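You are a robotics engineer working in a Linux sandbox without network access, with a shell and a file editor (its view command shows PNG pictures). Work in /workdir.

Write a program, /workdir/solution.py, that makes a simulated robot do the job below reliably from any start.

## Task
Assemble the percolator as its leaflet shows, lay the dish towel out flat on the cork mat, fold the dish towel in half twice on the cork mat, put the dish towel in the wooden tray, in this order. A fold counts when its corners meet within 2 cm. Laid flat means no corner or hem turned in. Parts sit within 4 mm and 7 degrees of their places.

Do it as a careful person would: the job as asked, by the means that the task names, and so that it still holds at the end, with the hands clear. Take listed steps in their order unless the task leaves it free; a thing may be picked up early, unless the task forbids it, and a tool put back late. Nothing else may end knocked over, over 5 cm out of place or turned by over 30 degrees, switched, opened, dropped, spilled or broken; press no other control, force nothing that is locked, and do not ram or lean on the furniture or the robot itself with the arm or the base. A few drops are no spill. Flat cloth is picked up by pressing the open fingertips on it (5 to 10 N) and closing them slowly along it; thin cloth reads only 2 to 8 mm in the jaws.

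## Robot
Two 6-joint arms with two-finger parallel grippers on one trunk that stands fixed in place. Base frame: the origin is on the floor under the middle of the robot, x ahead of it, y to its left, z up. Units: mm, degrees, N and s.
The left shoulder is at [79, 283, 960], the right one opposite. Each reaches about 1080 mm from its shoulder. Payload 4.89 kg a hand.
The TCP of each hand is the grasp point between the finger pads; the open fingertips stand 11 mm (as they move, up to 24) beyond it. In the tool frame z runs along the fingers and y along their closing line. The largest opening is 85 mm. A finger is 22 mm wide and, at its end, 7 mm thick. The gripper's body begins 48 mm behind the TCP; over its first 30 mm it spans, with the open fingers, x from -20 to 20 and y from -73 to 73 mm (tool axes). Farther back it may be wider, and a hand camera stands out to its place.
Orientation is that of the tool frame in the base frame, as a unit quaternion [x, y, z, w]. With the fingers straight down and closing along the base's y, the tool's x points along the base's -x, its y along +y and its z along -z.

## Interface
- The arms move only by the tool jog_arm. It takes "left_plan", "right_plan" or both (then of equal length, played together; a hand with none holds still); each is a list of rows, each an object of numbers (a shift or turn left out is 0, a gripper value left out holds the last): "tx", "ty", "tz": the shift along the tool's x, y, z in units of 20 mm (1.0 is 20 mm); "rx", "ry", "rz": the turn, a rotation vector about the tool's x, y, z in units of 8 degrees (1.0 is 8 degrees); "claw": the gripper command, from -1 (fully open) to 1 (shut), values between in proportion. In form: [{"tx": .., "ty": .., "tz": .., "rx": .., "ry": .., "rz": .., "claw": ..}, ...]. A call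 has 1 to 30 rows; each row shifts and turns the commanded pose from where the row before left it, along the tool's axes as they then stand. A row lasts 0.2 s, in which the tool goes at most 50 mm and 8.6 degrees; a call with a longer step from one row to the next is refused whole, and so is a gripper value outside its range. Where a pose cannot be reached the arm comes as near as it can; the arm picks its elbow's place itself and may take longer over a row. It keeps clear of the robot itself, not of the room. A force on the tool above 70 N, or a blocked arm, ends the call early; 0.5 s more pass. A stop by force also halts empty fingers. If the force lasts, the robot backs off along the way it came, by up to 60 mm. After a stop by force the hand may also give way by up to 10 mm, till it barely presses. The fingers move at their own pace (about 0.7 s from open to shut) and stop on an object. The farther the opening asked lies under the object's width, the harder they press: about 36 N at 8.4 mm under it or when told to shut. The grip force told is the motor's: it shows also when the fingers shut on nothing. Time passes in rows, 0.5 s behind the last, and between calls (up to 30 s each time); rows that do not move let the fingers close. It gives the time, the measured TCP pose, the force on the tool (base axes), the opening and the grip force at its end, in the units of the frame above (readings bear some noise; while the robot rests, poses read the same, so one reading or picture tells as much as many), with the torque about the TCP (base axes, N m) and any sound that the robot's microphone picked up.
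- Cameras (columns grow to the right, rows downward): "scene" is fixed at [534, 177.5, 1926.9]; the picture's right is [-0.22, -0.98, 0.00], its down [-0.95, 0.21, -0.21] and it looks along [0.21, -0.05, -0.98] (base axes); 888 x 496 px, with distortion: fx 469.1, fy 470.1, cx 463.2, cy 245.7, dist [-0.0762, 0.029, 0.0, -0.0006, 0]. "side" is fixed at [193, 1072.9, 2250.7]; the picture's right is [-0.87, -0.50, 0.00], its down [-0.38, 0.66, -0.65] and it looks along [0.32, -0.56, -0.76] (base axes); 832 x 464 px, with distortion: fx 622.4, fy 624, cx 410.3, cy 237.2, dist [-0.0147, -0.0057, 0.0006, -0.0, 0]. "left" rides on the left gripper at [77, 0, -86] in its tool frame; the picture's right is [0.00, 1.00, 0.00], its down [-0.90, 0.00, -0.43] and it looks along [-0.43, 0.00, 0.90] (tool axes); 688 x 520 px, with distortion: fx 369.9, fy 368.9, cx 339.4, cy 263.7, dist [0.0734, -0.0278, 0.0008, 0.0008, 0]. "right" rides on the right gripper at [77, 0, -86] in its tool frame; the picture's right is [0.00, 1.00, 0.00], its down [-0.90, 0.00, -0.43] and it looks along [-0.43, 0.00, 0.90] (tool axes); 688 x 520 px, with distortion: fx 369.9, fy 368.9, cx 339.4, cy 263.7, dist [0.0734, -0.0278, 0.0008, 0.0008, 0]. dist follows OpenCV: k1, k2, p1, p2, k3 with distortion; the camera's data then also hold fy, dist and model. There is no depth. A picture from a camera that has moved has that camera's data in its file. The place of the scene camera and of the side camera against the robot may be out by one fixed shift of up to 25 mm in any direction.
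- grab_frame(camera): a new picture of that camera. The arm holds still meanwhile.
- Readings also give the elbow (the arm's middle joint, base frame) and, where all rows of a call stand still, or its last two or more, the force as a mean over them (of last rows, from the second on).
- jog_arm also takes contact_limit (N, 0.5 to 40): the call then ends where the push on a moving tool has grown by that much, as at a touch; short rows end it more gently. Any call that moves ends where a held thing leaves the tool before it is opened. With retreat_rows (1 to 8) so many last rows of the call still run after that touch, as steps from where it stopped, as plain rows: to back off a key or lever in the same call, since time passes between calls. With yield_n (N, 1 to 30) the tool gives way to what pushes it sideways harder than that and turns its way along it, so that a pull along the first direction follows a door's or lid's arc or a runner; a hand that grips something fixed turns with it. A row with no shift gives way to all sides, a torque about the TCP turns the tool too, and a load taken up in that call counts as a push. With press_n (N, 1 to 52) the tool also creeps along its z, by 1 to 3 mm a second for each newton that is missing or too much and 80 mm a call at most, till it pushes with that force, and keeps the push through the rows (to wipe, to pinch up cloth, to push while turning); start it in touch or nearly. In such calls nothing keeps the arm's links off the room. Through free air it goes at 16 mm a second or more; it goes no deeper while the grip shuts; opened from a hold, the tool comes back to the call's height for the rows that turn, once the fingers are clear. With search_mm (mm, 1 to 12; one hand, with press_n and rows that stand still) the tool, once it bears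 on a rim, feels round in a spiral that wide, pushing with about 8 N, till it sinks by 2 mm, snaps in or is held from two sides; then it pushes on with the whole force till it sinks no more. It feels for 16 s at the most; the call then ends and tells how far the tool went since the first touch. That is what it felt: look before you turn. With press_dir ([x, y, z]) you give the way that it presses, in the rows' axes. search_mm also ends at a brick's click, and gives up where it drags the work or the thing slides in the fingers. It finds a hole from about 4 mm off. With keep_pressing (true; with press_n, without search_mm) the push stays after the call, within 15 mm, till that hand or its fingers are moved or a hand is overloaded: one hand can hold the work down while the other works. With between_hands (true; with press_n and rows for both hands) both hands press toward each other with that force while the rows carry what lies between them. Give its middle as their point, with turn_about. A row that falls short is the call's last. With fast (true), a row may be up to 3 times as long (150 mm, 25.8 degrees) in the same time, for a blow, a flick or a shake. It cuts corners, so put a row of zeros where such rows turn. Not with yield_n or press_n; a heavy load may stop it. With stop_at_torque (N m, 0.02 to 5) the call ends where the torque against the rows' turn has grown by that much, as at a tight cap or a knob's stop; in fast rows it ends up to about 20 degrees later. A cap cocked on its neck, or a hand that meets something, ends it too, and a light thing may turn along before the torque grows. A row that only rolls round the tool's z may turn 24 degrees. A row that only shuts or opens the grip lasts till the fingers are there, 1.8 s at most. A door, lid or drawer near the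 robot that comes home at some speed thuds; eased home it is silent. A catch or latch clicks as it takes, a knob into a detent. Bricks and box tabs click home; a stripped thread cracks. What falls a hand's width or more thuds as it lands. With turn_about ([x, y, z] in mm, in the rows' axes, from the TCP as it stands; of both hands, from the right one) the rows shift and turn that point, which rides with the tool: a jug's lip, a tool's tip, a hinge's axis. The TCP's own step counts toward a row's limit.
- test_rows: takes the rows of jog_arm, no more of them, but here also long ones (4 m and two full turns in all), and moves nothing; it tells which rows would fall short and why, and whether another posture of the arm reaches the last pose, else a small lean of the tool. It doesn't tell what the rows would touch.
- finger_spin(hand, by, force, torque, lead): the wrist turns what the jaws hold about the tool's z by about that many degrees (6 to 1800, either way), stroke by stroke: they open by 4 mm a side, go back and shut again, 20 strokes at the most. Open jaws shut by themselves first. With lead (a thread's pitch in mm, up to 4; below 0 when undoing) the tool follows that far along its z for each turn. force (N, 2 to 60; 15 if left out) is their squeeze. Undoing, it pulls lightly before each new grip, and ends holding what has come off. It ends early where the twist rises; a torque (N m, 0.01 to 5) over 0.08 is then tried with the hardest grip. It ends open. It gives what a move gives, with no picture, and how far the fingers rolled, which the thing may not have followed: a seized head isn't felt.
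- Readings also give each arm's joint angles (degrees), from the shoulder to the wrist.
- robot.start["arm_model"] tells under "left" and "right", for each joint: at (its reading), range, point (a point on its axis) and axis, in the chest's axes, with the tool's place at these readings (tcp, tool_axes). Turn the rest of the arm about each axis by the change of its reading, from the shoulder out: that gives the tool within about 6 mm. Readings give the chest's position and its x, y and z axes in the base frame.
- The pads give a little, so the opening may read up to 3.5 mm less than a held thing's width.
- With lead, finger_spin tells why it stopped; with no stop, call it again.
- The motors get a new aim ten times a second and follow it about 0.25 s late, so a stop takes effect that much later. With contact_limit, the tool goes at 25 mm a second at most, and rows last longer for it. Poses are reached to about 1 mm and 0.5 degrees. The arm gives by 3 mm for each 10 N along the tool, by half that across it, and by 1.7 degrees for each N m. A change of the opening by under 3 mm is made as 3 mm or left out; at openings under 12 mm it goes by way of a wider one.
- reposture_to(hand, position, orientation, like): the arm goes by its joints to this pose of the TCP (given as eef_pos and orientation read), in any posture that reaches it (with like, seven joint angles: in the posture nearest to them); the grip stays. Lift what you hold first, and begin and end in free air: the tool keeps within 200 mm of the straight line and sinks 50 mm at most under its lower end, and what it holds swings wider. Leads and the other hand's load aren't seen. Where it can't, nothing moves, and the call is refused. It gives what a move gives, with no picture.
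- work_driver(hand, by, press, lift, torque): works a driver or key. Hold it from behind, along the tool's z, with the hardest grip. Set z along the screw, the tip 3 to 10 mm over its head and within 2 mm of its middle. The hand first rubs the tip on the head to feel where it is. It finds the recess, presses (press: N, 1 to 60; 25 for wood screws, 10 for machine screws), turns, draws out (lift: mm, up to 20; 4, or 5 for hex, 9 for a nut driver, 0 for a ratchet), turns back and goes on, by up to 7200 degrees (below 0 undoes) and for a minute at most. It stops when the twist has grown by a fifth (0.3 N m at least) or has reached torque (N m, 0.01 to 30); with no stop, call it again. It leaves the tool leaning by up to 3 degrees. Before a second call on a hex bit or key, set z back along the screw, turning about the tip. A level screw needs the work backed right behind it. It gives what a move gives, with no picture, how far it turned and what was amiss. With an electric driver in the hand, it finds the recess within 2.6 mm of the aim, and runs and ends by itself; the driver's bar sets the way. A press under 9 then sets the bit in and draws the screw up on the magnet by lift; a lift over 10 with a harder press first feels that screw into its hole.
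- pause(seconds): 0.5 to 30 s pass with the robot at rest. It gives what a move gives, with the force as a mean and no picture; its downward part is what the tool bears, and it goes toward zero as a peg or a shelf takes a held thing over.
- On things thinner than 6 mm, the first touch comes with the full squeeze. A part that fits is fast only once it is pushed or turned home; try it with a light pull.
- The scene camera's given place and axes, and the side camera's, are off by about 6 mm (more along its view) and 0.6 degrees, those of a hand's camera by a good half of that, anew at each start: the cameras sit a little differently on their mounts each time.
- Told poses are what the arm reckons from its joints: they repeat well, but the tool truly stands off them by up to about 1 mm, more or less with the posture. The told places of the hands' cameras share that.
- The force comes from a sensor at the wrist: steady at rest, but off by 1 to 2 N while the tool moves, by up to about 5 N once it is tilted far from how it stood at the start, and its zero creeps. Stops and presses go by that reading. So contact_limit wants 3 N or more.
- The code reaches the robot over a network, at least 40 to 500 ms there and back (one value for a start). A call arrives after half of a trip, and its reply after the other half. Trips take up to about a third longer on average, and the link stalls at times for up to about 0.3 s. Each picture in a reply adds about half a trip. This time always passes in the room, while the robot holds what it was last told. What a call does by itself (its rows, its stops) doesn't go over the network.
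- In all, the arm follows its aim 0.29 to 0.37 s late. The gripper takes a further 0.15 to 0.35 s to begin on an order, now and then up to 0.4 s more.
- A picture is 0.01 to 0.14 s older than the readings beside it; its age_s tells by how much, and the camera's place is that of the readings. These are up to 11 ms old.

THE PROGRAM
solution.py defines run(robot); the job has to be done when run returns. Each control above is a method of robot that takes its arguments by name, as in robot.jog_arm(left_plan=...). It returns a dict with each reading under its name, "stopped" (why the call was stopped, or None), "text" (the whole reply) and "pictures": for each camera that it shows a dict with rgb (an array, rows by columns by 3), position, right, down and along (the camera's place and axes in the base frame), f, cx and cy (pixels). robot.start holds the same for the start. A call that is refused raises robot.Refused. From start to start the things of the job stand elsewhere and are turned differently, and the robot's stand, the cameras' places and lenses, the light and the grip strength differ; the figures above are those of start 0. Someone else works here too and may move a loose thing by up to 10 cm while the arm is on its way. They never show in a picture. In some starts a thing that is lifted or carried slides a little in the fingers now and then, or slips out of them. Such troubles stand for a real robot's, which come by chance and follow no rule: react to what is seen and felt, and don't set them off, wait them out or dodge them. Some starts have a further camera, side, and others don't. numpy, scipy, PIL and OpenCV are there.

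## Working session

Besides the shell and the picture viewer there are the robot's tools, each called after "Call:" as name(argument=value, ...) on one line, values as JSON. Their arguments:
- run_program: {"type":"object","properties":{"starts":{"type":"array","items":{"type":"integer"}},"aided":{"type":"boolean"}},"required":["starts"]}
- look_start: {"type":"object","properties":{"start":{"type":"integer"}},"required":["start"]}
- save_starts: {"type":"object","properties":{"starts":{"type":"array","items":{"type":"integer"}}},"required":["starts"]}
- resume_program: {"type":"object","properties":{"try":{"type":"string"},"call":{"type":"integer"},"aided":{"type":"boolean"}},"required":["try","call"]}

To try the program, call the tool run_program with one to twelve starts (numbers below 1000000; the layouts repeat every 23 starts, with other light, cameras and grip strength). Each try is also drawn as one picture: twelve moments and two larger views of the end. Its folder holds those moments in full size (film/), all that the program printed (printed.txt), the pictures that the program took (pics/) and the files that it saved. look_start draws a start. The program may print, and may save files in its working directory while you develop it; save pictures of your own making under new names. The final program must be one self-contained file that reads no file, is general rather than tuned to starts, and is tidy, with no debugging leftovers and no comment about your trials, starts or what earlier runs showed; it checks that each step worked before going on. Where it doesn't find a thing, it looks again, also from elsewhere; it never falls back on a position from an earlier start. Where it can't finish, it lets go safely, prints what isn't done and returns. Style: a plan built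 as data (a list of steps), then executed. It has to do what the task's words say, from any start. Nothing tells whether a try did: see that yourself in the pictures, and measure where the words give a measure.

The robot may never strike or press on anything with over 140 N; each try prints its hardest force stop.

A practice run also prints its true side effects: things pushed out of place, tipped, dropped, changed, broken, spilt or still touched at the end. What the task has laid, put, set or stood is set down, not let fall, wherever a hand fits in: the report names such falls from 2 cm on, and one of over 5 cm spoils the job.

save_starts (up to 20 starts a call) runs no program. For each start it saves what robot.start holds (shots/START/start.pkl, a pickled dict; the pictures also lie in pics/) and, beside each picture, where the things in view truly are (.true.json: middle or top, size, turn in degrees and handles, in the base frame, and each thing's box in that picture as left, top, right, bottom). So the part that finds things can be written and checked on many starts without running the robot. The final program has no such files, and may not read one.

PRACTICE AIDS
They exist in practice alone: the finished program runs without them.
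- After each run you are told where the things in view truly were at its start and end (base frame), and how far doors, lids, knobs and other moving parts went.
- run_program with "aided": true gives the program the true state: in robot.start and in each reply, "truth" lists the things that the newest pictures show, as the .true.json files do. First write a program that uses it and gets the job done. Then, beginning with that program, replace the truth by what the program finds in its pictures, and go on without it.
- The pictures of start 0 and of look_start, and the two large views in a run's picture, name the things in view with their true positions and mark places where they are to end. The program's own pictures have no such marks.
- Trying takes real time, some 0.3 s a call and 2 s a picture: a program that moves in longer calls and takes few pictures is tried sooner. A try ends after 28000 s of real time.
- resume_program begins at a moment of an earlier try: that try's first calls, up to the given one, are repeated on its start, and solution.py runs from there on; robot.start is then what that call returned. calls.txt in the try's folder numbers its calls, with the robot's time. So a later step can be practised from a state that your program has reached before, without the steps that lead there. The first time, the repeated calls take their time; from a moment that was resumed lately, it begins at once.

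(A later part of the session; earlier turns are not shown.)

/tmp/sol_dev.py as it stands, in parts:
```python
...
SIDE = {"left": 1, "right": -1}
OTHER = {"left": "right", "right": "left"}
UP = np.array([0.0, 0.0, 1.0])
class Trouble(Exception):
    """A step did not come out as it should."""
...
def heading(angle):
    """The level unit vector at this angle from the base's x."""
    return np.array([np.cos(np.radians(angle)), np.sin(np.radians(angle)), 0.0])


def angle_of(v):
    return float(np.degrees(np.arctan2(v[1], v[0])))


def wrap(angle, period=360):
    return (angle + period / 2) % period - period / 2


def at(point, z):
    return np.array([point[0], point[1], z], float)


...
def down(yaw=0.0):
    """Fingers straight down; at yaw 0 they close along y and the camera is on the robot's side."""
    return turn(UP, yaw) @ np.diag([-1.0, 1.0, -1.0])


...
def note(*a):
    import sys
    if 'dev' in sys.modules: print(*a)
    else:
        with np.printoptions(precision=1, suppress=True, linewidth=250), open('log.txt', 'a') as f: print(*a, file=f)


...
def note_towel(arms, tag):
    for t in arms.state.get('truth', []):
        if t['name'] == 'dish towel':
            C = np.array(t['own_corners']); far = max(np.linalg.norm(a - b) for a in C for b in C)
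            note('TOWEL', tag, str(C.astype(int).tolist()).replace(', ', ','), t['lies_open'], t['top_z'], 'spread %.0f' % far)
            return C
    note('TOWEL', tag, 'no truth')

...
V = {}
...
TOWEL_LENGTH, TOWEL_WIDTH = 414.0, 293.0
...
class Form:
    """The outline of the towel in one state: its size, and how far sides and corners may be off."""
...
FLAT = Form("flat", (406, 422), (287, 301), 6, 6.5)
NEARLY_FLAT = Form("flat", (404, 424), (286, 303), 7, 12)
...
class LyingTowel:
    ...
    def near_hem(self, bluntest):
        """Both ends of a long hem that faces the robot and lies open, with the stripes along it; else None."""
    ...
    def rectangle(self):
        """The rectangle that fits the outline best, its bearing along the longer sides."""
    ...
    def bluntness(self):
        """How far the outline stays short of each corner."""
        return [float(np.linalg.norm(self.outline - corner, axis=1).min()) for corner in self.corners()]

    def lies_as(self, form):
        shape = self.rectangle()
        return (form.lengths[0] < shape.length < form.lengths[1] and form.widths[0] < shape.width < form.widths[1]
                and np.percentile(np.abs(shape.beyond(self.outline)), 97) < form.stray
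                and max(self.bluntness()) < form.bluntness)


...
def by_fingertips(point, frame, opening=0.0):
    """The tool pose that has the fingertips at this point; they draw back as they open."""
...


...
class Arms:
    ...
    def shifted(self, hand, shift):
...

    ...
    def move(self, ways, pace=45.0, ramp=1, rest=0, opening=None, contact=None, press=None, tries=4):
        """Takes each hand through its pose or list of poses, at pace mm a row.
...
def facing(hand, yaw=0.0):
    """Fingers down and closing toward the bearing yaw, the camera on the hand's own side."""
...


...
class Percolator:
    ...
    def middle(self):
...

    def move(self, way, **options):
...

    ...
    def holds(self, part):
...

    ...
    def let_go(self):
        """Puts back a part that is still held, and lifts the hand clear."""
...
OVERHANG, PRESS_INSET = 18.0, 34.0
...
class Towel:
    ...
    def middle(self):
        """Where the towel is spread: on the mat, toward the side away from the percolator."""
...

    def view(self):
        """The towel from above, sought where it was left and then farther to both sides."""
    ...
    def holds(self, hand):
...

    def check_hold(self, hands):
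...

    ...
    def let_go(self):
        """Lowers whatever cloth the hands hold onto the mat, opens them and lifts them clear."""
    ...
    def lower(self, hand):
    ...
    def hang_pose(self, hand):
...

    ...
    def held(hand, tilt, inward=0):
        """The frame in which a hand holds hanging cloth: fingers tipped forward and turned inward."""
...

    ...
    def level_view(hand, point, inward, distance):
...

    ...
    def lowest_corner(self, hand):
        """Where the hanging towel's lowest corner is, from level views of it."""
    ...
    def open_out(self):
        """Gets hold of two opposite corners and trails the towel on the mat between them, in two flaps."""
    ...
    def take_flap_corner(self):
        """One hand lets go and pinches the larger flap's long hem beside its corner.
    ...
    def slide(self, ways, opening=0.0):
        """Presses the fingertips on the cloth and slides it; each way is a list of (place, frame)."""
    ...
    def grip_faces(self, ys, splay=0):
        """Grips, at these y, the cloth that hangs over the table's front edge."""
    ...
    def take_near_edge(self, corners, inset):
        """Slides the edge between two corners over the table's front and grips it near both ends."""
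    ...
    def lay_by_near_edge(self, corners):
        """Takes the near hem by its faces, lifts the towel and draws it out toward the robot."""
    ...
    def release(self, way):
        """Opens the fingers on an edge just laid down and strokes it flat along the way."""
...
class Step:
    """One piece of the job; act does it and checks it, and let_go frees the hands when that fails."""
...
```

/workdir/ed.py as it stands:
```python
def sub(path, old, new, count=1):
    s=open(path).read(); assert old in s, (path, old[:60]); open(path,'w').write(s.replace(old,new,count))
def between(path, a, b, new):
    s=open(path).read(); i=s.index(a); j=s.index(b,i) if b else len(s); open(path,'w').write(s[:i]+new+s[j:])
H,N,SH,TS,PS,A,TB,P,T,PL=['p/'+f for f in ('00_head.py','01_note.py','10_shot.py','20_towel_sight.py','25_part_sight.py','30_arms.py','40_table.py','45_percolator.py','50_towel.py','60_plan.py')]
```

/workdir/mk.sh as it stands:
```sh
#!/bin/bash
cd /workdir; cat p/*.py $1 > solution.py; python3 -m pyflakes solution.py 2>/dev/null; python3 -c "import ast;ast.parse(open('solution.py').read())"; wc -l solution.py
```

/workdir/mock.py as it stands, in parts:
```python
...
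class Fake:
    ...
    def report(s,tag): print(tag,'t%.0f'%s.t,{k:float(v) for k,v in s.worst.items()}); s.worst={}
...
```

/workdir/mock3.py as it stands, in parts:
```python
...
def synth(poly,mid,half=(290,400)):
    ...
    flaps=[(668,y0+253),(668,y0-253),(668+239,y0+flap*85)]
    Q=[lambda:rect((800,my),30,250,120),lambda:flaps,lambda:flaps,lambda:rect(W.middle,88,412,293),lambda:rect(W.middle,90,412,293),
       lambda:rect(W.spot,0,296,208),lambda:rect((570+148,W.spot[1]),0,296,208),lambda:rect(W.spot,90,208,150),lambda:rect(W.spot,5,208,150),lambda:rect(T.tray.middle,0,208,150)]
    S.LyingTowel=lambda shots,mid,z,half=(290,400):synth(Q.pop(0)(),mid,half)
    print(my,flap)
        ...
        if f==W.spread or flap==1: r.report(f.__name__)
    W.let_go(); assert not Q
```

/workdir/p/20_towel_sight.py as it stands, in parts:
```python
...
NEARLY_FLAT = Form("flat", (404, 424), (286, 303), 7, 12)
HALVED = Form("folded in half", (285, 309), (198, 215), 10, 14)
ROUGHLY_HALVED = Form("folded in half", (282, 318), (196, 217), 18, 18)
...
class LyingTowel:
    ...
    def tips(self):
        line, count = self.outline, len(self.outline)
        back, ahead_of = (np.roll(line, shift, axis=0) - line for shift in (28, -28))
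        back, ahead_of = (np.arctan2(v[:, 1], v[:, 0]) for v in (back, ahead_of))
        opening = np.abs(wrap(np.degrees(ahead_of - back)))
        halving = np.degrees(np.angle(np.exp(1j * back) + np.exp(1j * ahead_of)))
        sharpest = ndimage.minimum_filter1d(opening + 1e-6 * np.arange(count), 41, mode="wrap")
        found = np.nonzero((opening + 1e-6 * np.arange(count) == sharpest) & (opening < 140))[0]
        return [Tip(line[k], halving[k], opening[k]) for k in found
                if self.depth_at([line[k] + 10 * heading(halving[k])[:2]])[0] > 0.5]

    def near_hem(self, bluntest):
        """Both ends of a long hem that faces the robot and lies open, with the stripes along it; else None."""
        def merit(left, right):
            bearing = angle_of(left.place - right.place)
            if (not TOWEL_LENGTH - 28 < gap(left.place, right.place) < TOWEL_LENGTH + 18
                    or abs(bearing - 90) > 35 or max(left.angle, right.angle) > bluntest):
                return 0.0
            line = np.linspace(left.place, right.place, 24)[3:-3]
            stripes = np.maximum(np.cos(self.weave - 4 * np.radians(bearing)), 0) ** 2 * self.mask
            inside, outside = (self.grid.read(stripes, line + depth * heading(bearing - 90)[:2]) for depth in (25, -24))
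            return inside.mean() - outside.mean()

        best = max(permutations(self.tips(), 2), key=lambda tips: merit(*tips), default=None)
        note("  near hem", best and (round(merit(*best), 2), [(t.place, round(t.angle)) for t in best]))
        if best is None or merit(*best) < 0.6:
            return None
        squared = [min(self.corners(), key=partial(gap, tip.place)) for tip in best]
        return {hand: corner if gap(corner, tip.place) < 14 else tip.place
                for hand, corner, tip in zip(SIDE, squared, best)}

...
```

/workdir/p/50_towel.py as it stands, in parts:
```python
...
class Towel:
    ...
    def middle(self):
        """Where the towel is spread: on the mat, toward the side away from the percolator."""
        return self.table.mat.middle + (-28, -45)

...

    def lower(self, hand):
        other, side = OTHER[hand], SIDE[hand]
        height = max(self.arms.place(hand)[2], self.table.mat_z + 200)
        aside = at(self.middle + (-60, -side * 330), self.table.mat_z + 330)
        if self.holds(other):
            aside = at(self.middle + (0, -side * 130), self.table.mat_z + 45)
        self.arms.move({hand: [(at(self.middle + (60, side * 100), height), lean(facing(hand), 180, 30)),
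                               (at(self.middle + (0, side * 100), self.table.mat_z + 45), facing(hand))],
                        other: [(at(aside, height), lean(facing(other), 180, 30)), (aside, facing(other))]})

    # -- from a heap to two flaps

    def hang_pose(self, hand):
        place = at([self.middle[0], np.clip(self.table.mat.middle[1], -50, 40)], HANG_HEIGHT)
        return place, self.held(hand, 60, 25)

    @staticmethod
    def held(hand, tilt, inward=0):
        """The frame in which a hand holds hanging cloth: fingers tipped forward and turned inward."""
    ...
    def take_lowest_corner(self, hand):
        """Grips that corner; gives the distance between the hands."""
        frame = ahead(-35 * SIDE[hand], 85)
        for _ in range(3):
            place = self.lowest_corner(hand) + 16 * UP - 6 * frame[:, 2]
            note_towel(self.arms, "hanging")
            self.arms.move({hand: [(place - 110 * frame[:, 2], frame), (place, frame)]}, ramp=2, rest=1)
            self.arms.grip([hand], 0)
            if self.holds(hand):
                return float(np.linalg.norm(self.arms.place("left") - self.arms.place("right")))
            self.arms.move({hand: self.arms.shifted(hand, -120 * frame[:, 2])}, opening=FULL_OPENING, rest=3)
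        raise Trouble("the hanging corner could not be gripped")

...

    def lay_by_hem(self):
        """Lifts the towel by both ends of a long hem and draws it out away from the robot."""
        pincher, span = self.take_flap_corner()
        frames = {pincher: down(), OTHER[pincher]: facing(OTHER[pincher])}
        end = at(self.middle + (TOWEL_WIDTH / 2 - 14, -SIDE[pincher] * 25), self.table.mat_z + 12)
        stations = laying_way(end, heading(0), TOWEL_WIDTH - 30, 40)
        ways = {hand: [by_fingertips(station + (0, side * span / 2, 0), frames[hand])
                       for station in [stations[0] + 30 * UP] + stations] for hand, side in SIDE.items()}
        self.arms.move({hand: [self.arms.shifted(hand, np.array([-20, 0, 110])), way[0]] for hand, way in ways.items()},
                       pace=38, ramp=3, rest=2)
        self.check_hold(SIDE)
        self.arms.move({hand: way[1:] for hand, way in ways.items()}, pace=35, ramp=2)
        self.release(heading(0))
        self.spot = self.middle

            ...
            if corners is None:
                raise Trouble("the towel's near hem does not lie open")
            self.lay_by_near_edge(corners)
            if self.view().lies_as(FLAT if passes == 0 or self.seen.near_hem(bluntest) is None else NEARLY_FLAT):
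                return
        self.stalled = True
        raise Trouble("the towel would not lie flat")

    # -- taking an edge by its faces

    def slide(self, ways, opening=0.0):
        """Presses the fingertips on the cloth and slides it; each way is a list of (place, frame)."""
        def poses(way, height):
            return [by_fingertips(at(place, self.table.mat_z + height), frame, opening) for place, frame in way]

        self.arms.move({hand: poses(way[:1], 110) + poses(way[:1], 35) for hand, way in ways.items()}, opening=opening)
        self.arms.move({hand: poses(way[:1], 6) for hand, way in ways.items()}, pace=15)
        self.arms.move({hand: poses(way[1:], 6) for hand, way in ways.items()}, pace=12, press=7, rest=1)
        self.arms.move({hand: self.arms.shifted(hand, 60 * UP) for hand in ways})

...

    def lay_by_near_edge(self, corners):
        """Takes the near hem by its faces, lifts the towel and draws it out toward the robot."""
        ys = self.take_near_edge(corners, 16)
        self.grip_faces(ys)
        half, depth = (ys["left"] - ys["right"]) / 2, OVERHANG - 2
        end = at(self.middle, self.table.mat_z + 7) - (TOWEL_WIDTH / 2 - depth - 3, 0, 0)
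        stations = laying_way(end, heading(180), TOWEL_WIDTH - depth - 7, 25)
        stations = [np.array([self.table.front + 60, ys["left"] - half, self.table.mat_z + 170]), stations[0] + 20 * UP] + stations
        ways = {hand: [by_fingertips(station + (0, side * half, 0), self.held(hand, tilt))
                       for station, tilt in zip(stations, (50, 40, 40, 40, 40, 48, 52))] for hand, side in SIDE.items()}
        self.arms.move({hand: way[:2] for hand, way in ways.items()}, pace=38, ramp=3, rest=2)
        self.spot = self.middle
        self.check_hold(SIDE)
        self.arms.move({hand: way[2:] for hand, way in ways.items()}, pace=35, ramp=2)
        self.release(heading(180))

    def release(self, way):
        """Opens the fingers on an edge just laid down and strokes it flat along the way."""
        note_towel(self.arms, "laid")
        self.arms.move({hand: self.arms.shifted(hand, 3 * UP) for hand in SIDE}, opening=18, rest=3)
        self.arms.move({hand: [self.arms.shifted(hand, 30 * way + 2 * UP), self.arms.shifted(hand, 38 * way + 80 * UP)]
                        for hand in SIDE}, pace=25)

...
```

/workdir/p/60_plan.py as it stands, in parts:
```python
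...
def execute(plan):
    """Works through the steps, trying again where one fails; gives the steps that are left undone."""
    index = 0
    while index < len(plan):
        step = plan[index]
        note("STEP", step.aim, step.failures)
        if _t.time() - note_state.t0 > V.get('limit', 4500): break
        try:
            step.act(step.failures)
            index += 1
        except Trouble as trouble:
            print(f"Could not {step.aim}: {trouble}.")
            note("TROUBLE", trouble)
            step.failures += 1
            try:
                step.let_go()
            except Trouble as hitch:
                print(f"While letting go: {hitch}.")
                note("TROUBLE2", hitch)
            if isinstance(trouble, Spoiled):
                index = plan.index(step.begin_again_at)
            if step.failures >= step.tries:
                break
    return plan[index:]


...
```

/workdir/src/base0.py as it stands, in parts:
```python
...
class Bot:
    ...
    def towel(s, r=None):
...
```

```bash
cd /workdir && python3 - <<'E'
from ed import *
sub(T,'(-28, -45)','(-35, -45)')
between(T,'    def lower(self, hand):','    # -- from a heap','''    def lower(self, hand):
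        other, side = OTHER[hand], SIDE[hand]
        high = np.clip(self.arms.place(hand)[2], self.table.mat_z + 200, self.table.mat_z + 480)
        aside = at(self.middle + (-60, -side * 330), self.table.mat_z + 330)
        if self.holds(other):
            aside = at(self.middle + (0, -side * 150), self.table.mat_z + 45)
        self.arms.move({hand: [(at(self.middle + (60, side * 110), high), self.held(hand, 50)),
                               (at(self.middle + (0, side * 110), self.table.mat_z + 45), facing(hand))],
                        other: [(at(aside, min(high, aside[2] + 300)), self.held(other, 50)), (aside, facing(other))]})

''')
sub(T,'''        for _ in range(3):
            place = self.lowest_corner(hand) + 16 * UP - 6 * frame[:, 2]
''','''        for above, beyond in ((16, -6), (20, 6), (27, 2)):
            place = self.lowest_corner(hand) + above * UP + beyond * frame[:, 2]
''')
between(T,'    def lay_by_hem(self):','    # -- taking an edge by its faces','''    def draw_over_edge(self, ways, y, span, frame):
        """Lifts a hem along 'ways', lets the towel hang before the table and draws it onto the mat.

        The table's edge keeps the trailing corners from tucking under. frame gives a hand's frame for a tilt.
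        """
        front, end = self.table.front, self.middle[0] + TOWEL_WIDTH / 2 - OVERHANG
        stations = ((front - 35, TOWEL_WIDTH + 25, 15), (front - 35, 130, 5), (front + 60, 55, -10),
                    (end - 40, 22, -12), (end, 5, -12))
        for hand, side in SIDE.items():
            ways[hand] += [by_fingertips(np.array([x, y + side * span / 2, self.table.mat_z + z]), frame(hand, tilt))
                           for x, z, tilt in stations]
        self.arms.move({hand: way[:-4] for hand, way in ways.items()}, pace=36, ramp=4, rest=3)
        self.spot = self.middle
        note_towel(self.arms, "hung")
        self.arms.move({hand: way[-4:] for hand, way in ways.items()}, pace=32, ramp=2)
        self.check_hold(SIDE)
        self.release(heading(0))

    def lay_by_hem(self):
        """Spreads the two flaps by the long hem between a held corner and a pinched one."""
        pincher, span = self.take_flap_corner()
        ways = {hand: [self.arms.shifted(hand, np.array([-20, 0, 110]))] for hand in SIDE}
        self.draw_over_edge(ways, self.middle[1] - SIDE[pincher] * 20, span,
                            lambda hand, tilt: down() if hand == pincher else self.held(hand, tilt))

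    def lay_by_near_hem(self, corners):
        """Takes the near hem by its faces and spreads the towel again, the other side up."""
        ys = self.take_near_edge(corners, 16)
        self.grip_faces(ys)
        ways = {hand: [by_fingertips(np.array([self.table.front, ys[hand], self.table.mat_z + 130]), self.held(hand, 50))]
                for hand in SIDE}
        self.draw_over_edge(ways, self.middle[1], ys["left"] - ys["right"], self.held)

    def smooth_corners(self, seen):
        """Strokes turned-in corners outward while the other hand holds the towel down."""
        shape = seen.rectangle()
        for corner, missing in zip(seen.corners(), seen.bluntness()):
            if FLAT.bluntness < missing < 45:
                hand = "left" if corner[1] > shape.middle[1] else "right"
                outward = shape.bearing + 45 + 90 * round((angle_of(corner - shape.middle) - shape.bearing - 45) / 90)
                way, frame = heading(outward)[:2], down(wrap(outward + 90, 180) + 180 * 0)
                frame = facing(hand, wrap(outward, 180))
                rest = (shape.middle + 0.2 * (shape.middle - corner), facing(OTHER[hand]))
                note("  smooth", corner, missing, outward)
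                self.slide({hand: [(corner - (2 * missing + 22) * way, frame), (corner + 8 * way, frame)],
                            OTHER[hand]: [rest, rest]}, force=4)

    def spread(self, attempt):
        """Works the towel flat: by two opposite corners, then by one long hem, then by the other."""
        if self.stalled or self.view().near_hem() is None:
            self.stalled = False
            self.open_out()
            self.lay_by_hem()
        for form in (FLAT, FLAT, FLAT, NEARLY_FLAT):
            corners = self.view().near_hem()
            if corners is None:
                raise Trouble("the towel's near hem does not lie open")
            self.lay_by_near_hem(corners)
            if self.view().lies_as(ROUGHLY_FLAT):
                self.smooth_corners(self.view())
            if self.view().lies_as(form):
                return
        self.stalled = True
        raise Trouble("the towel would not lie flat")

''')
sub(T,'''                way, frame = heading(outward)[:2], down(wrap(outward + 90, 180) + 180 * 0)
                frame = facing(hand, wrap(outward, 180))
''','''                way, frame = heading(outward)[:2], facing(hand, wrap(outward, 180))
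''')
between(T,'    def lay_by_near_edge(','    def release(','')
sub(T,'def slide(self, ways, opening=0.0):','def slide(self, ways, opening=0.0, force=7):')
sub(T,'pace=12, press=7, rest=1','pace=12, press=force, rest=1')
sub(TS,'def near_hem(self, bluntest):','def near_hem(self):')
sub(TS,'max(left.angle, right.angle) > bluntest','max(left.angle, right.angle) > 135')
sub(TS,'HALVED = Form(','ROUGHLY_FLAT = Form("flat", (398, 426), (280, 305), 30, 45)\nHALVED = Form(')
sub(PL,'''    return [
        Step("find''','''    if V.get('towel'): return [Step("find", table.survey, None, 1), spreading, Step("fold the dish towel in half", towel.fold_once, towel.let_go, 5, spreading), Step("fold the dish towel in half again", towel.fold_again, towel.let_go, 5, spreading), Step("put the dish towel in the wooden tray", towel.stow, towel.let_go, 5, spreading)]
    return [
        Step("find''')
sub(PL,'''            print(f"Could not {step.aim}: {trouble}.")
''','''            if not V: print(f"Could not {step.aim}: {trouble}.")
''')
open('x/tw.py','w').write("V.update(towel=1, limit=1500)\n")
sub('mock3.py',"S.LyingTowel=lambda","S.farthest_cloth=lambda *a:np.array(flaps[2]); S.LyingTowel=lambda")
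sub('mock3.py',"lambda:flaps,lambda:flaps,","lambda:flaps,")
sub('mock3.py',"    W.let_go()","""    W.smooth_corners(synth([W.middle+p for p in ((146,190),(130,206),(-130,206),(-146,190),(-146,-190),(-130,-206),(130,-206),(146,-190))],W.middle)); r.report('smooth')
    A.move({'left':W.hang_pose('left'),'right':W.level_view('right',S.at(W.middle,1050),35,300)}); r.w['left']=3.; W.let_go(); r.report('lower')""")
sub('mock3.py',"S.farthest_cloth=lambda *a:np.array(flaps[2])","A.look=lambda h:h; S.farthest_cloth=lambda h,*a:np.array(flaps[2]) if S.SIDE[h]==flap else None")
E
python3 mock3.py | grep -E "^(-?[0-9]|spread|smooth|lower)" | cut -c1-190 | head -12; ./mk.sh x/tw.py
```

```text
-110 1
spread t95 {'lroll': 98.06, 'lstretch': 803.88, 'lbend': 256.88, 'l-sing': -0.67, 'rroll': 115.85, 'rstretch': 800.4, 'rbend': 266.6, 'r-sing': -0.55, '-gap': -256.0}
smooth t218 {'lroll': 113.64, 'lstretch': 803.55, 'lbend': 133.57, 'l-sing': -1.0, 'rroll': 143.17, 'rstretch': 766.15, 'rbend': 142.83, 'r-sing': -1.0, '-gap': -231.0}
lower t229 {'lroll': 89.6, 'lstretch': 802.69, 'lbend': 132.32, 'l-sing': -0.93, 'rroll': 91.58, 'rstretch': 648.79, 'rbend': 188.91, 'r-sing': -0.71, '-gap': -260.0}
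-110 -1
spread t94 {'lroll': 98.06, 'lstretch': 803.88, 'lbend': 256.88, 'l-sing': -0.67, 'rroll': 115.85, 'rstretch': 800.14, 'rbend': 266.6, 'r-sing': -0.55, '-gap': -256.0}
smooth t218 {'lroll': 113.64, 'lstretch': 803.77, 'lbend': 262.67, 'l-sing': -0.89, 'rroll': 143.17, 'rstretch': 803.6, 'rbend': 265.79, 'r-sing': -0.63, '-gap': -164.0}
lower t228 {'lroll': 89.6, 'lstretch': 802.69, 'lbend': 132.32, 'l-sing': -0.93, 'rroll': 91.58, 'rstretch': 648.79, 'rbend': 188.91, 'r-sing': -0.71, '-gap': -260.0}
-10 1
spread t94 {'lroll': 99.84, 'lstretch': 803.73, 'lbend': 266.52, 'l-sing': -0.62, 'rroll': 112.52, 'rstretch': 802.51, 'rbend': 267.11, 'r-sing': -0.6, '-gap': -256.0}
smooth t217 {'lroll': 122.3, 'lstretch': 803.8, 'lbend': 138.05, 'l-sing': -1.0, 'rroll': 132.94, 'rstretch': 778.04, 'rbend': 141.34, 'r-sing': -1.0, '-gap': -231.0}
lower t227 {'lroll': 92.14, 'lstretch': 803.51, 'lbend': 140.32, 'l-sing': -0.96, 'rroll': 126.52, 'rstretch': 670.35, 'rbend': 196.26, 'r-sing': -0.85, '-gap': -260.0}
1631 solution.py
```

```bash
cd /workdir && ls && wc -l p/*.py && cat p/00_head.py p/01_note.py p/10_shot.py
```

```text
dev.py
dev_run_towel.py
ed.py
lg.sh
lg2.sh
lr.sh
mk.sh
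mock.py
mock2.py
mock3.py
mont_runs.py
montage.py
mp.py
ov.py
p
p_v17
p_v35
pdev.py
pics
pl.sh
queue.txt
runs
shots
show_truth.py
solution.py
src
start0
sumlog.py
t_c3.py
t_c4.py
t_c5.py
t_corner.py
t_dbg.py
t_fit.py
t_flap.py
t_flap2.py
t_flat.py
t_hem.py
t_low.py
t_low2.py
t_part.py
t_tip.py
t_zoom.py
tools.py
tv.py
v
views.py
x
   75 p/00_head.py
   48 p/01_note.py
  246 p/10_shot.py
  198 p/20_towel_sight.py
   41 p/25_part_sight.py
  160 p/30_arms.py
   84 p/40_table.py
  230 p/45_percolator.py
  488 p/50_towel.py
   60 p/60_plan.py
 1630 total
"""Assembles the percolator, then spreads the dish towel, folds it twice and puts it in the tray.

All lengths are in mm and all angles in degrees, in the robot's base frame.
"""
from collections.abc import Callable
from dataclasses import dataclass
from functools import partial
from itertools import combinations, permutations

import cv2
import numpy as np
from scipy import ndimage
from scipy.optimize import least_squares
from scipy.spatial.transform import Rotation

SIDE = {"left": 1, "right": -1}
OTHER = {"left": "right", "right": "left"}
UP = np.array([0.0, 0.0, 1.0])


class Trouble(Exception):
    """A step did not come out as it should."""


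class Spoiled(Trouble):
    """What earlier steps had achieved is lost."""


# ---------------------------------------------------------------- geometry

def unit(v):
    v = np.asarray(v, float)
    return v / np.linalg.norm(v)


def heading(angle):
    """The level unit vector at this angle from the base's x."""
    return np.array([np.cos(np.radians(angle)), np.sin(np.radians(angle)), 0.0])


def angle_of(v):
    return float(np.degrees(np.arctan2(v[1], v[0])))


def wrap(angle, period=360):
    return (angle + period / 2) % period - period / 2


def at(point, z):
    return np.array([point[0], point[1], z], float)


def gap(a, b):
    """The distance of two points as seen from above."""
    return float(np.hypot(a[0] - b[0], a[1] - b[1]))


def turn(axis, angle):
    return Rotation.from_rotvec(unit(axis) * angle, degrees=True).as_matrix()


def down(yaw=0.0):
    """Fingers straight down; at yaw 0 they close along y and the camera is on the robot's side."""
    return turn(UP, yaw) @ np.diag([-1.0, 1.0, -1.0])


def lean(frame, toward, angle):
    """The tool frame tipped so that the wrist moves toward this bearing."""
    return turn(np.cross(UP, heading(toward)), angle) @ frame


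def ahead(yaw, tilt):
    """Fingers raised by tilt from straight down toward the bearing yaw, the camera under them."""
    return lean(down(yaw), yaw + 180, tilt)



def note(*a):
    import sys
    if 'dev' in sys.modules: print(*a)
    else:
        with np.printoptions(precision=1, suppress=True, linewidth=250), open('log.txt', 'a') as f: print(*a, file=f)


def note_state(arms):
    import time, inspect
    L = arms.state
    who = [f.function for f in inspect.stack(0)[2:12] if f.function not in ('move', 'jog')][0]
    note(' .', who, 'r%.0f' % (time.time() - note_state.t0), 't%.0f' % L['time_s'], (L['stopped'] or '')[:70],
         *[f"{h[0]}{np.round(L[h+'_eef_pos']).astype(int).tolist()} w{L[h+'_width']}".replace(', ', ',') for h in SIDE])
import time as _t
note_state.t0 = _t.time()


def note_towel(arms, tag):
    for t in arms.state.get('truth', []):
        if t['name'] == 'dish towel':
            C = np.array(t['own_corners']); far = max(np.linalg.norm(a - b) for a in C for b in C)
            note('TOWEL', tag, str(C.astype(int).tolist()).replace(', ', ','), t['lies_open'], t['top_z'], 'spread %.0f' % far)
            return C
    note('TOWEL', tag, 'no truth')

import random
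RND = random.SystemRandom()
V = {}


def note_parts(arms, part, tag):
    out = []
    for t in arms.state.get('truth', []):
        if t['name'] == part.name: out.append(f"{np.round(t['centre']).astype(int).tolist()} tilt {t['tilt']} z {t['foot_top_z'][0]:.0f}")
    for t in arms.state.get('truth', []):
        if t['name'] == 'coffee pot': out.append('pot %s' % np.round(np.array(t['centre'][:2]) - 11.5 * heading(t['yaw'])[:2], 1).tolist())
    note('PART', part.name, tag, *out)


def note_seen(arms, seen):
    shape = seen.rectangle(); d = np.abs(shape.beyond(seen.outline))
    C = note_towel(arms, "view")
    extra = ''
    if C is not None:
        extra = 'sides %s' % [round(np.linalg.norm(C[a] - C[b])) for a, b in ((0, 1), (1, 2), (2, 3), (3, 0), (0, 2), (1, 3))]
    note("  seen", shape.middle.round(), "b%.0f %.0fx%.0f stray %.1f/%.0f area %.2f" % (shape.bearing, shape.length, shape.width, np.percentile(d, 97), d.max(), seen.area / 121300), 'blunt', np.round(seen.bluntness()).astype(int), seen.whole, extra)

# ---------------------------------------------------------------- pictures

CAMERA_PLACE = np.array([77.0, 0.0, -86.0])
CAMERA_AXIS = np.array([-0.431, 0.0, 0.902])
CAMERA_FRAME = np.stack([[0.0, 1.0, 0.0], np.cross(CAMERA_AXIS, [0, 1, 0]), CAMERA_AXIS], axis=1)


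def viewpoint(target, frame, distance):
    """The tool pose that has the target in the middle of the hand camera's picture."""
    return np.asarray(target, float) - frame @ (CAMERA_PLACE + distance * CAMERA_AXIS), frame


class Grid:
    """A level raster about a middle: rows run along x, columns along y."""

    def __init__(self, middle, half_x, half_y, step):
        self.step = step
        self.origin = np.array([middle[0] - half_x, middle[1] - half_y], float)
        self.shape = (int(2 * half_x / step) + 1, int(2 * half_y / step) + 1)
        self.xy = self.place(np.stack(np.indices(self.shape), axis=-1))

    def place(self, cell):
        return self.origin + np.asarray(cell, float) * self.step

    def cell(self, point):
        return (np.asarray(point, float)[..., :2] - self.origin) / self.step

    def points(self, z):
        return np.dstack([self.xy, np.full(self.shape, float(z))])

    def read(self, layer, points):
        cells = np.moveaxis(self.cell(points), -1, 0)
        return ndimage.map_coordinates(layer.astype(np.float32), cells, order=1)

    def disc(self, radius):
        size = 2 * max(1, int(round(radius / self.step))) + 1
        return cv2.getStructuringElement(cv2.MORPH_ELLIPSE, (size, size))


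class Shot:
    """A hand camera's picture; mount is that camera's measured turn (degrees) and shift (mm)."""

    def __init__(self, picture, hand, opening, mount):
        self.hand, self.mount = hand, mount
        self.rgb = np.asarray(picture["rgb"], np.float32)
        self.told_place = np.array(picture["position"], float)
        axes = np.stack([picture[name] for name in ("right", "down", "along")], axis=1)
        self.told_frame = Rotation.from_matrix(axes).as_matrix()
        self.focal = np.array([picture["f"], picture.get("fy", picture["f"])], float)
        self.middle = np.array([picture["cx"], picture["cy"]], float)
        self.distortion = np.array(picture.get("dist", np.zeros(5)), float)
        self.tool_frame = self.told_frame @ CAMERA_FRAME.T
        self.tool_place = self.told_place - self.tool_frame @ CAMERA_PLACE
        self.free = self.clear_of_fingers(opening)

    def pose(self, mount=None):
        mount = self.mount if mount is None else mount
        frame = self.told_frame @ Rotation.from_rotvec(mount[:3], degrees=True).as_matrix()
        return self.told_place + self.told_frame @ mount[3:], frame

    def project(self, points):
        place, frame = self.pose()
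        local = (np.asarray(points, float) - place) @ frame
        depth = np.maximum(local[..., 2], 1e-3)
        x, y = np.clip(local[..., 0] / depth, -1.5, 1.5), np.clip(local[..., 1] / depth, -1.5, 1.5)
        k1, k2, p1, p2, k3 = self.distortion
        r = x * x + y * y
        radial = 1 + r * (k1 + r * (k2 + r * k3))
        bent = np.stack([x * radial + 2 * p1 * x * y + p2 * (r + 2 * x * x),
                         y * radial + 2 * p2 * x * y + p1 * (r + 2 * y * y)], axis=-1)
        return self.middle + self.focal * bent

    def rays(self, pixels):
        """The base-frame directions in which these pixels (column, row) look."""
        bent = (np.asarray(pixels, float).reshape(-1, 1, 2) - self.middle) / self.focal
        flat = cv2.undistortPoints(bent, np.eye(3), self.distortion).reshape(-1, 2)
        rays = np.column_stack([flat, np.ones(len(flat))]) @ self.pose()[1].T
        return rays / np.linalg.norm(rays, axis=1, keepdims=True)

    def clear_of_fingers(self, opening):
        """Marks the pixels that the hand's own fingers leave free."""
        free = np.ones(self.rgb.shape[:2], np.uint8)
        inner, tip = opening / 2 - 3, 28 - 13 * (opening / 85) ** 2
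        for sign in (1, -1):
            for corners in ([(inner, tip), (inner + 16, tip), (inner + 23, -22), (inner, -22)],
                            [(inner, -20), (inner + 31, -20), (66, -70), (inner / 3, -70)]):
                box = np.array([[x, sign * y, z] for y, z in corners for x in (-15, 15)])
                pixels = self.project(self.tool_place + box @ self.tool_frame.T)
                cv2.fillConvexPoly(free, cv2.convexHull(pixels.astype(np.int32)), 0)
        return free

    def sample(self, points, fingers_too=False):
        """The colours at a 2D array of points, and which of them are in view."""
        pixels = self.project(points).astype(np.float32)
        colours = cv2.remap(self.rgb, pixels, None, cv2.INTER_LINEAR)
        return colours, cv2.remap(self.free | fingers_too, pixels, None, cv2.INTER_NEAREST) > 0


def tints(colours):
    """Log red/green and log green/blue: shade cancels out and a colour cast only shifts them."""
    logs = np.log(colours + 6)
    return logs[..., 0] - logs[..., 1], logs[..., 1] - logs[..., 2]


def cork_tints(shot):
    """The tints of the brown surfaces in a picture, to which all colours are referred."""
    red, yellow = tints(cv2.blur(shot.rgb, (5, 5)))
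    brown = (shot.free > 0) & (yellow > 0.4) & (red > 0.12) & (red < 0.7)
    if brown.sum() < 1500:
        return 0.37, 0.61
    return float(np.median(red[brown])), float(np.median(yellow[brown]))


class Layers:
    """A picture as seen from straight above, true to scale at one height."""

    def __init__(self, shot, grid, z):
        self.colours, self.seen = shot.sample(grid.points(z))
        red, yellow = tints(cv2.GaussianBlur(self.colours, (0, 0), 0.9 / grid.step))
        cork_red, cork_yellow = cork_tints(shot)
        self.red, self.yellow = red - cork_red, yellow - cork_yellow
        self.brown = self.seen & (self.yellow > -0.22) & (np.abs(self.red) < 0.28)
        self.green = self.seen & (self.red < -0.36) & (self.yellow > -0.55)
        self.grey = np.log(self.colours.mean(axis=2) + 6)


def mosaic(shots, grid, z):
    """Layers of several pictures joined: each place is taken from the steepest view of it."""
    views = [Layers(shot, grid, z) for shot in shots]
    offs = []
    for shot, view in zip(shots, views):
        inside = cv2.erode(view.seen.astype(np.uint8), grid.disc(3)) > 0
        place = shot.pose()[0]
        offs.append(np.where(inside, np.linalg.norm(grid.xy - place[:2], axis=2) / (place[2] - z), np.inf))
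    best, joined = np.argmin(offs, axis=0), views[0]
    for name in ("red", "yellow", "brown", "green", "grey"):
        setattr(joined, name, np.choose(best, [getattr(view, name) for view in views]))
    joined.seen = np.isfinite(np.min(offs, axis=0))
    for mask in (joined.brown, joined.green):
        mask &= joined.seen
    return joined


def peak(score):
    """The place of a score map's maximum, to a fraction of a cell; None if it lies on the border."""
    i, j = np.unravel_index(np.argmax(score), score.shape)
    if i in (0, score.shape[0] - 1) or j in (0, score.shape[1] - 1):
        return None
    lines = (score[i - 1:i + 2, j], score[i, j - 1:j + 2])
    return np.array([i, j]) + [0.5 * (a - c) / min(a - 2 * b + c, -1e-9) for a, b, c in lines]


# ---------------------------------------------------------------- camera calibration

def grain(shot, grid, z):
    """The cork's grain from above, and where the picture shows cork."""
    view = Layers(shot, grid, z)
    fine, coarse = (cv2.GaussianBlur(view.grey, (0, 0), s / grid.step) for s in (max(1.0, grid.step), 6))
    return fine - coarse, cv2.erode(view.brown.astype(np.uint8), grid.disc(6)) > 0


def cork_height(first, second, middle):
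    """How well the cork's grain agrees in two pictures of one camera at best, and at which height."""
    grid = Grid(middle, 300, 420, 2.0)
    best = (0.0, 0.0)
    for z in np.arange(620.0, 880.0, 5.0):
        (a, a_ok), (b, b_ok) = grain(first, grid, z), grain(second, grid, z)
        both = a_ok & b_ok
        if both.sum() > 3000:
            best = max(best, (float(np.corrcoef(a[both], b[both])[0, 1]), z))
    return best


def match_grain(shots, grid, z, reach):
    """Places on the cork that two pictures share, as (picture, picture, ray, ray) in camera axes."""
    half, search = int(20 / grid.step), int(reach / grid.step)
    views = [grain(shot, grid, z) for shot in shots]
    whole = [cv2.erode(ok.astype(np.uint8), np.ones((2 * half + 1,) * 2, np.uint8)) > 0 for _, ok in views]
    matches = []
    for a, b in combinations(range(len(shots)), 2):
        found = []
        for i in range(half + search, grid.shape[0] - half - search, 2 * half):
            for j in range(half + search, grid.shape[1] - half - search, 2 * half):
                if whole[a][i, j] and whole[b][i, j]:
                    patch = views[a][0][i - half:i + half + 1, j - half:j + half + 1]
                    wide = half + search
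                    area = views[b][0][i - wide:i + wide + 1, j - wide:j + wide + 1]
                    score = cv2.matchTemplate(area, patch, cv2.TM_CCOEFF_NORMED)
                    place = peak(score)
                    if place is not None and score.max() > 0.65:
                        found.append([grid.place([i, j]), grid.place(np.add([i, j], place - search))])
        if len(found) >= 4:
            ends = np.concatenate([found, np.full((len(found), 2, 1), z)], axis=2)
            rays = [(ends[:, k] - shots[n].pose()[0]) @ shots[n].pose()[1] for k, n in enumerate((a, b))]
            matches.append((shots[a], shots[b], *rays))
    return matches


def calibrate(shots, mounts, middle, z):
    """Fits both hand cameras' mounts (in place) and the mat's height to the cork's grain."""
    grid = Grid(middle, 230, 310, 0.8)

    def on_cork(shot, rays, values):
        place, frame = shot.pose(values[:6] if shot.hand == "left" else values[6:12])
        rays = rays @ frame.T
        return place[:2] + rays[:, :2] * (values[12] - place[2]) / rays[:, 2:]

    def misfit(values, matches):
        apart = [(on_cork(a, rays_a, values) - on_cork(b, rays_b, values)).ravel()
                 for a, b, rays_a, rays_b in matches]
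        return np.concatenate(apart + [values[:12] / np.tile([0.5] * 3 + [4.0] * 3, 2)])

    for reach in (16, 4):
        matches = match_grain(shots, grid, z, reach)
        if sum(len(match[2]) for match in matches) < 40:
            raise Trouble("the hand cameras could not be calibrated on the cork")
        start = np.concatenate([mounts["left"], mounts["right"], [z]])
        fit = least_squares(misfit, start, args=(matches,), loss="soft_l1", f_scale=0.7)
        mounts["left"][:], mounts["right"][:], z = fit.x[:6], fit.x[6:12], float(fit.x[12])
        note("calibrate", fit.x.round(2), len(fit.fun) // 2, np.percentile(np.abs(fit.fun), [50, 90]).round(2))
    return z


# ---------------------------------------------------------------- mat and tray

def find_rectangle(view, grid, size, inside, outside):
    """The middle and bearing at which a rectangle has 'inside' within its edges and 'outside' round them."""
    evidence = (inside.astype(np.float32) - outside.astype(np.float32))
    reach = int((np.hypot(*size) / 2 + 16) / grid.step)
    padded = cv2.copyMakeBorder(evidence, reach, reach, reach, reach, cv2.BORDER_CONSTANT, value=0)
    offsets = (np.stack(np.indices((2 * reach + 1,) * 2), axis=-1) - reach) * grid.step

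    def best_at(angle):
        beyond = np.maximum(np.abs(offsets @ heading(angle)[:2]) - size[0] / 2,
                            np.abs(offsets @ heading(angle + 90)[:2]) - size[1] / 2)
        template = np.clip(-beyond / grid.step, -1, 1) * (np.abs(beyond) < 12)
        score = cv2.matchTemplate(padded, template.astype(np.float32), cv2.TM_CCORR)
        place = peak(score)
        if place is None:
            return 0.0, None, angle
        return score.max() / np.abs(template).sum(), grid.place(place), angle

    coarse = max((best_at(angle) for angle in np.arange(-45, 46, 3.0)), key=lambda found: found[0])
    return max((best_at(coarse[2] + more) for more in np.arange(-2, 2.1, 0.5)), key=lambda found: found[0])
```

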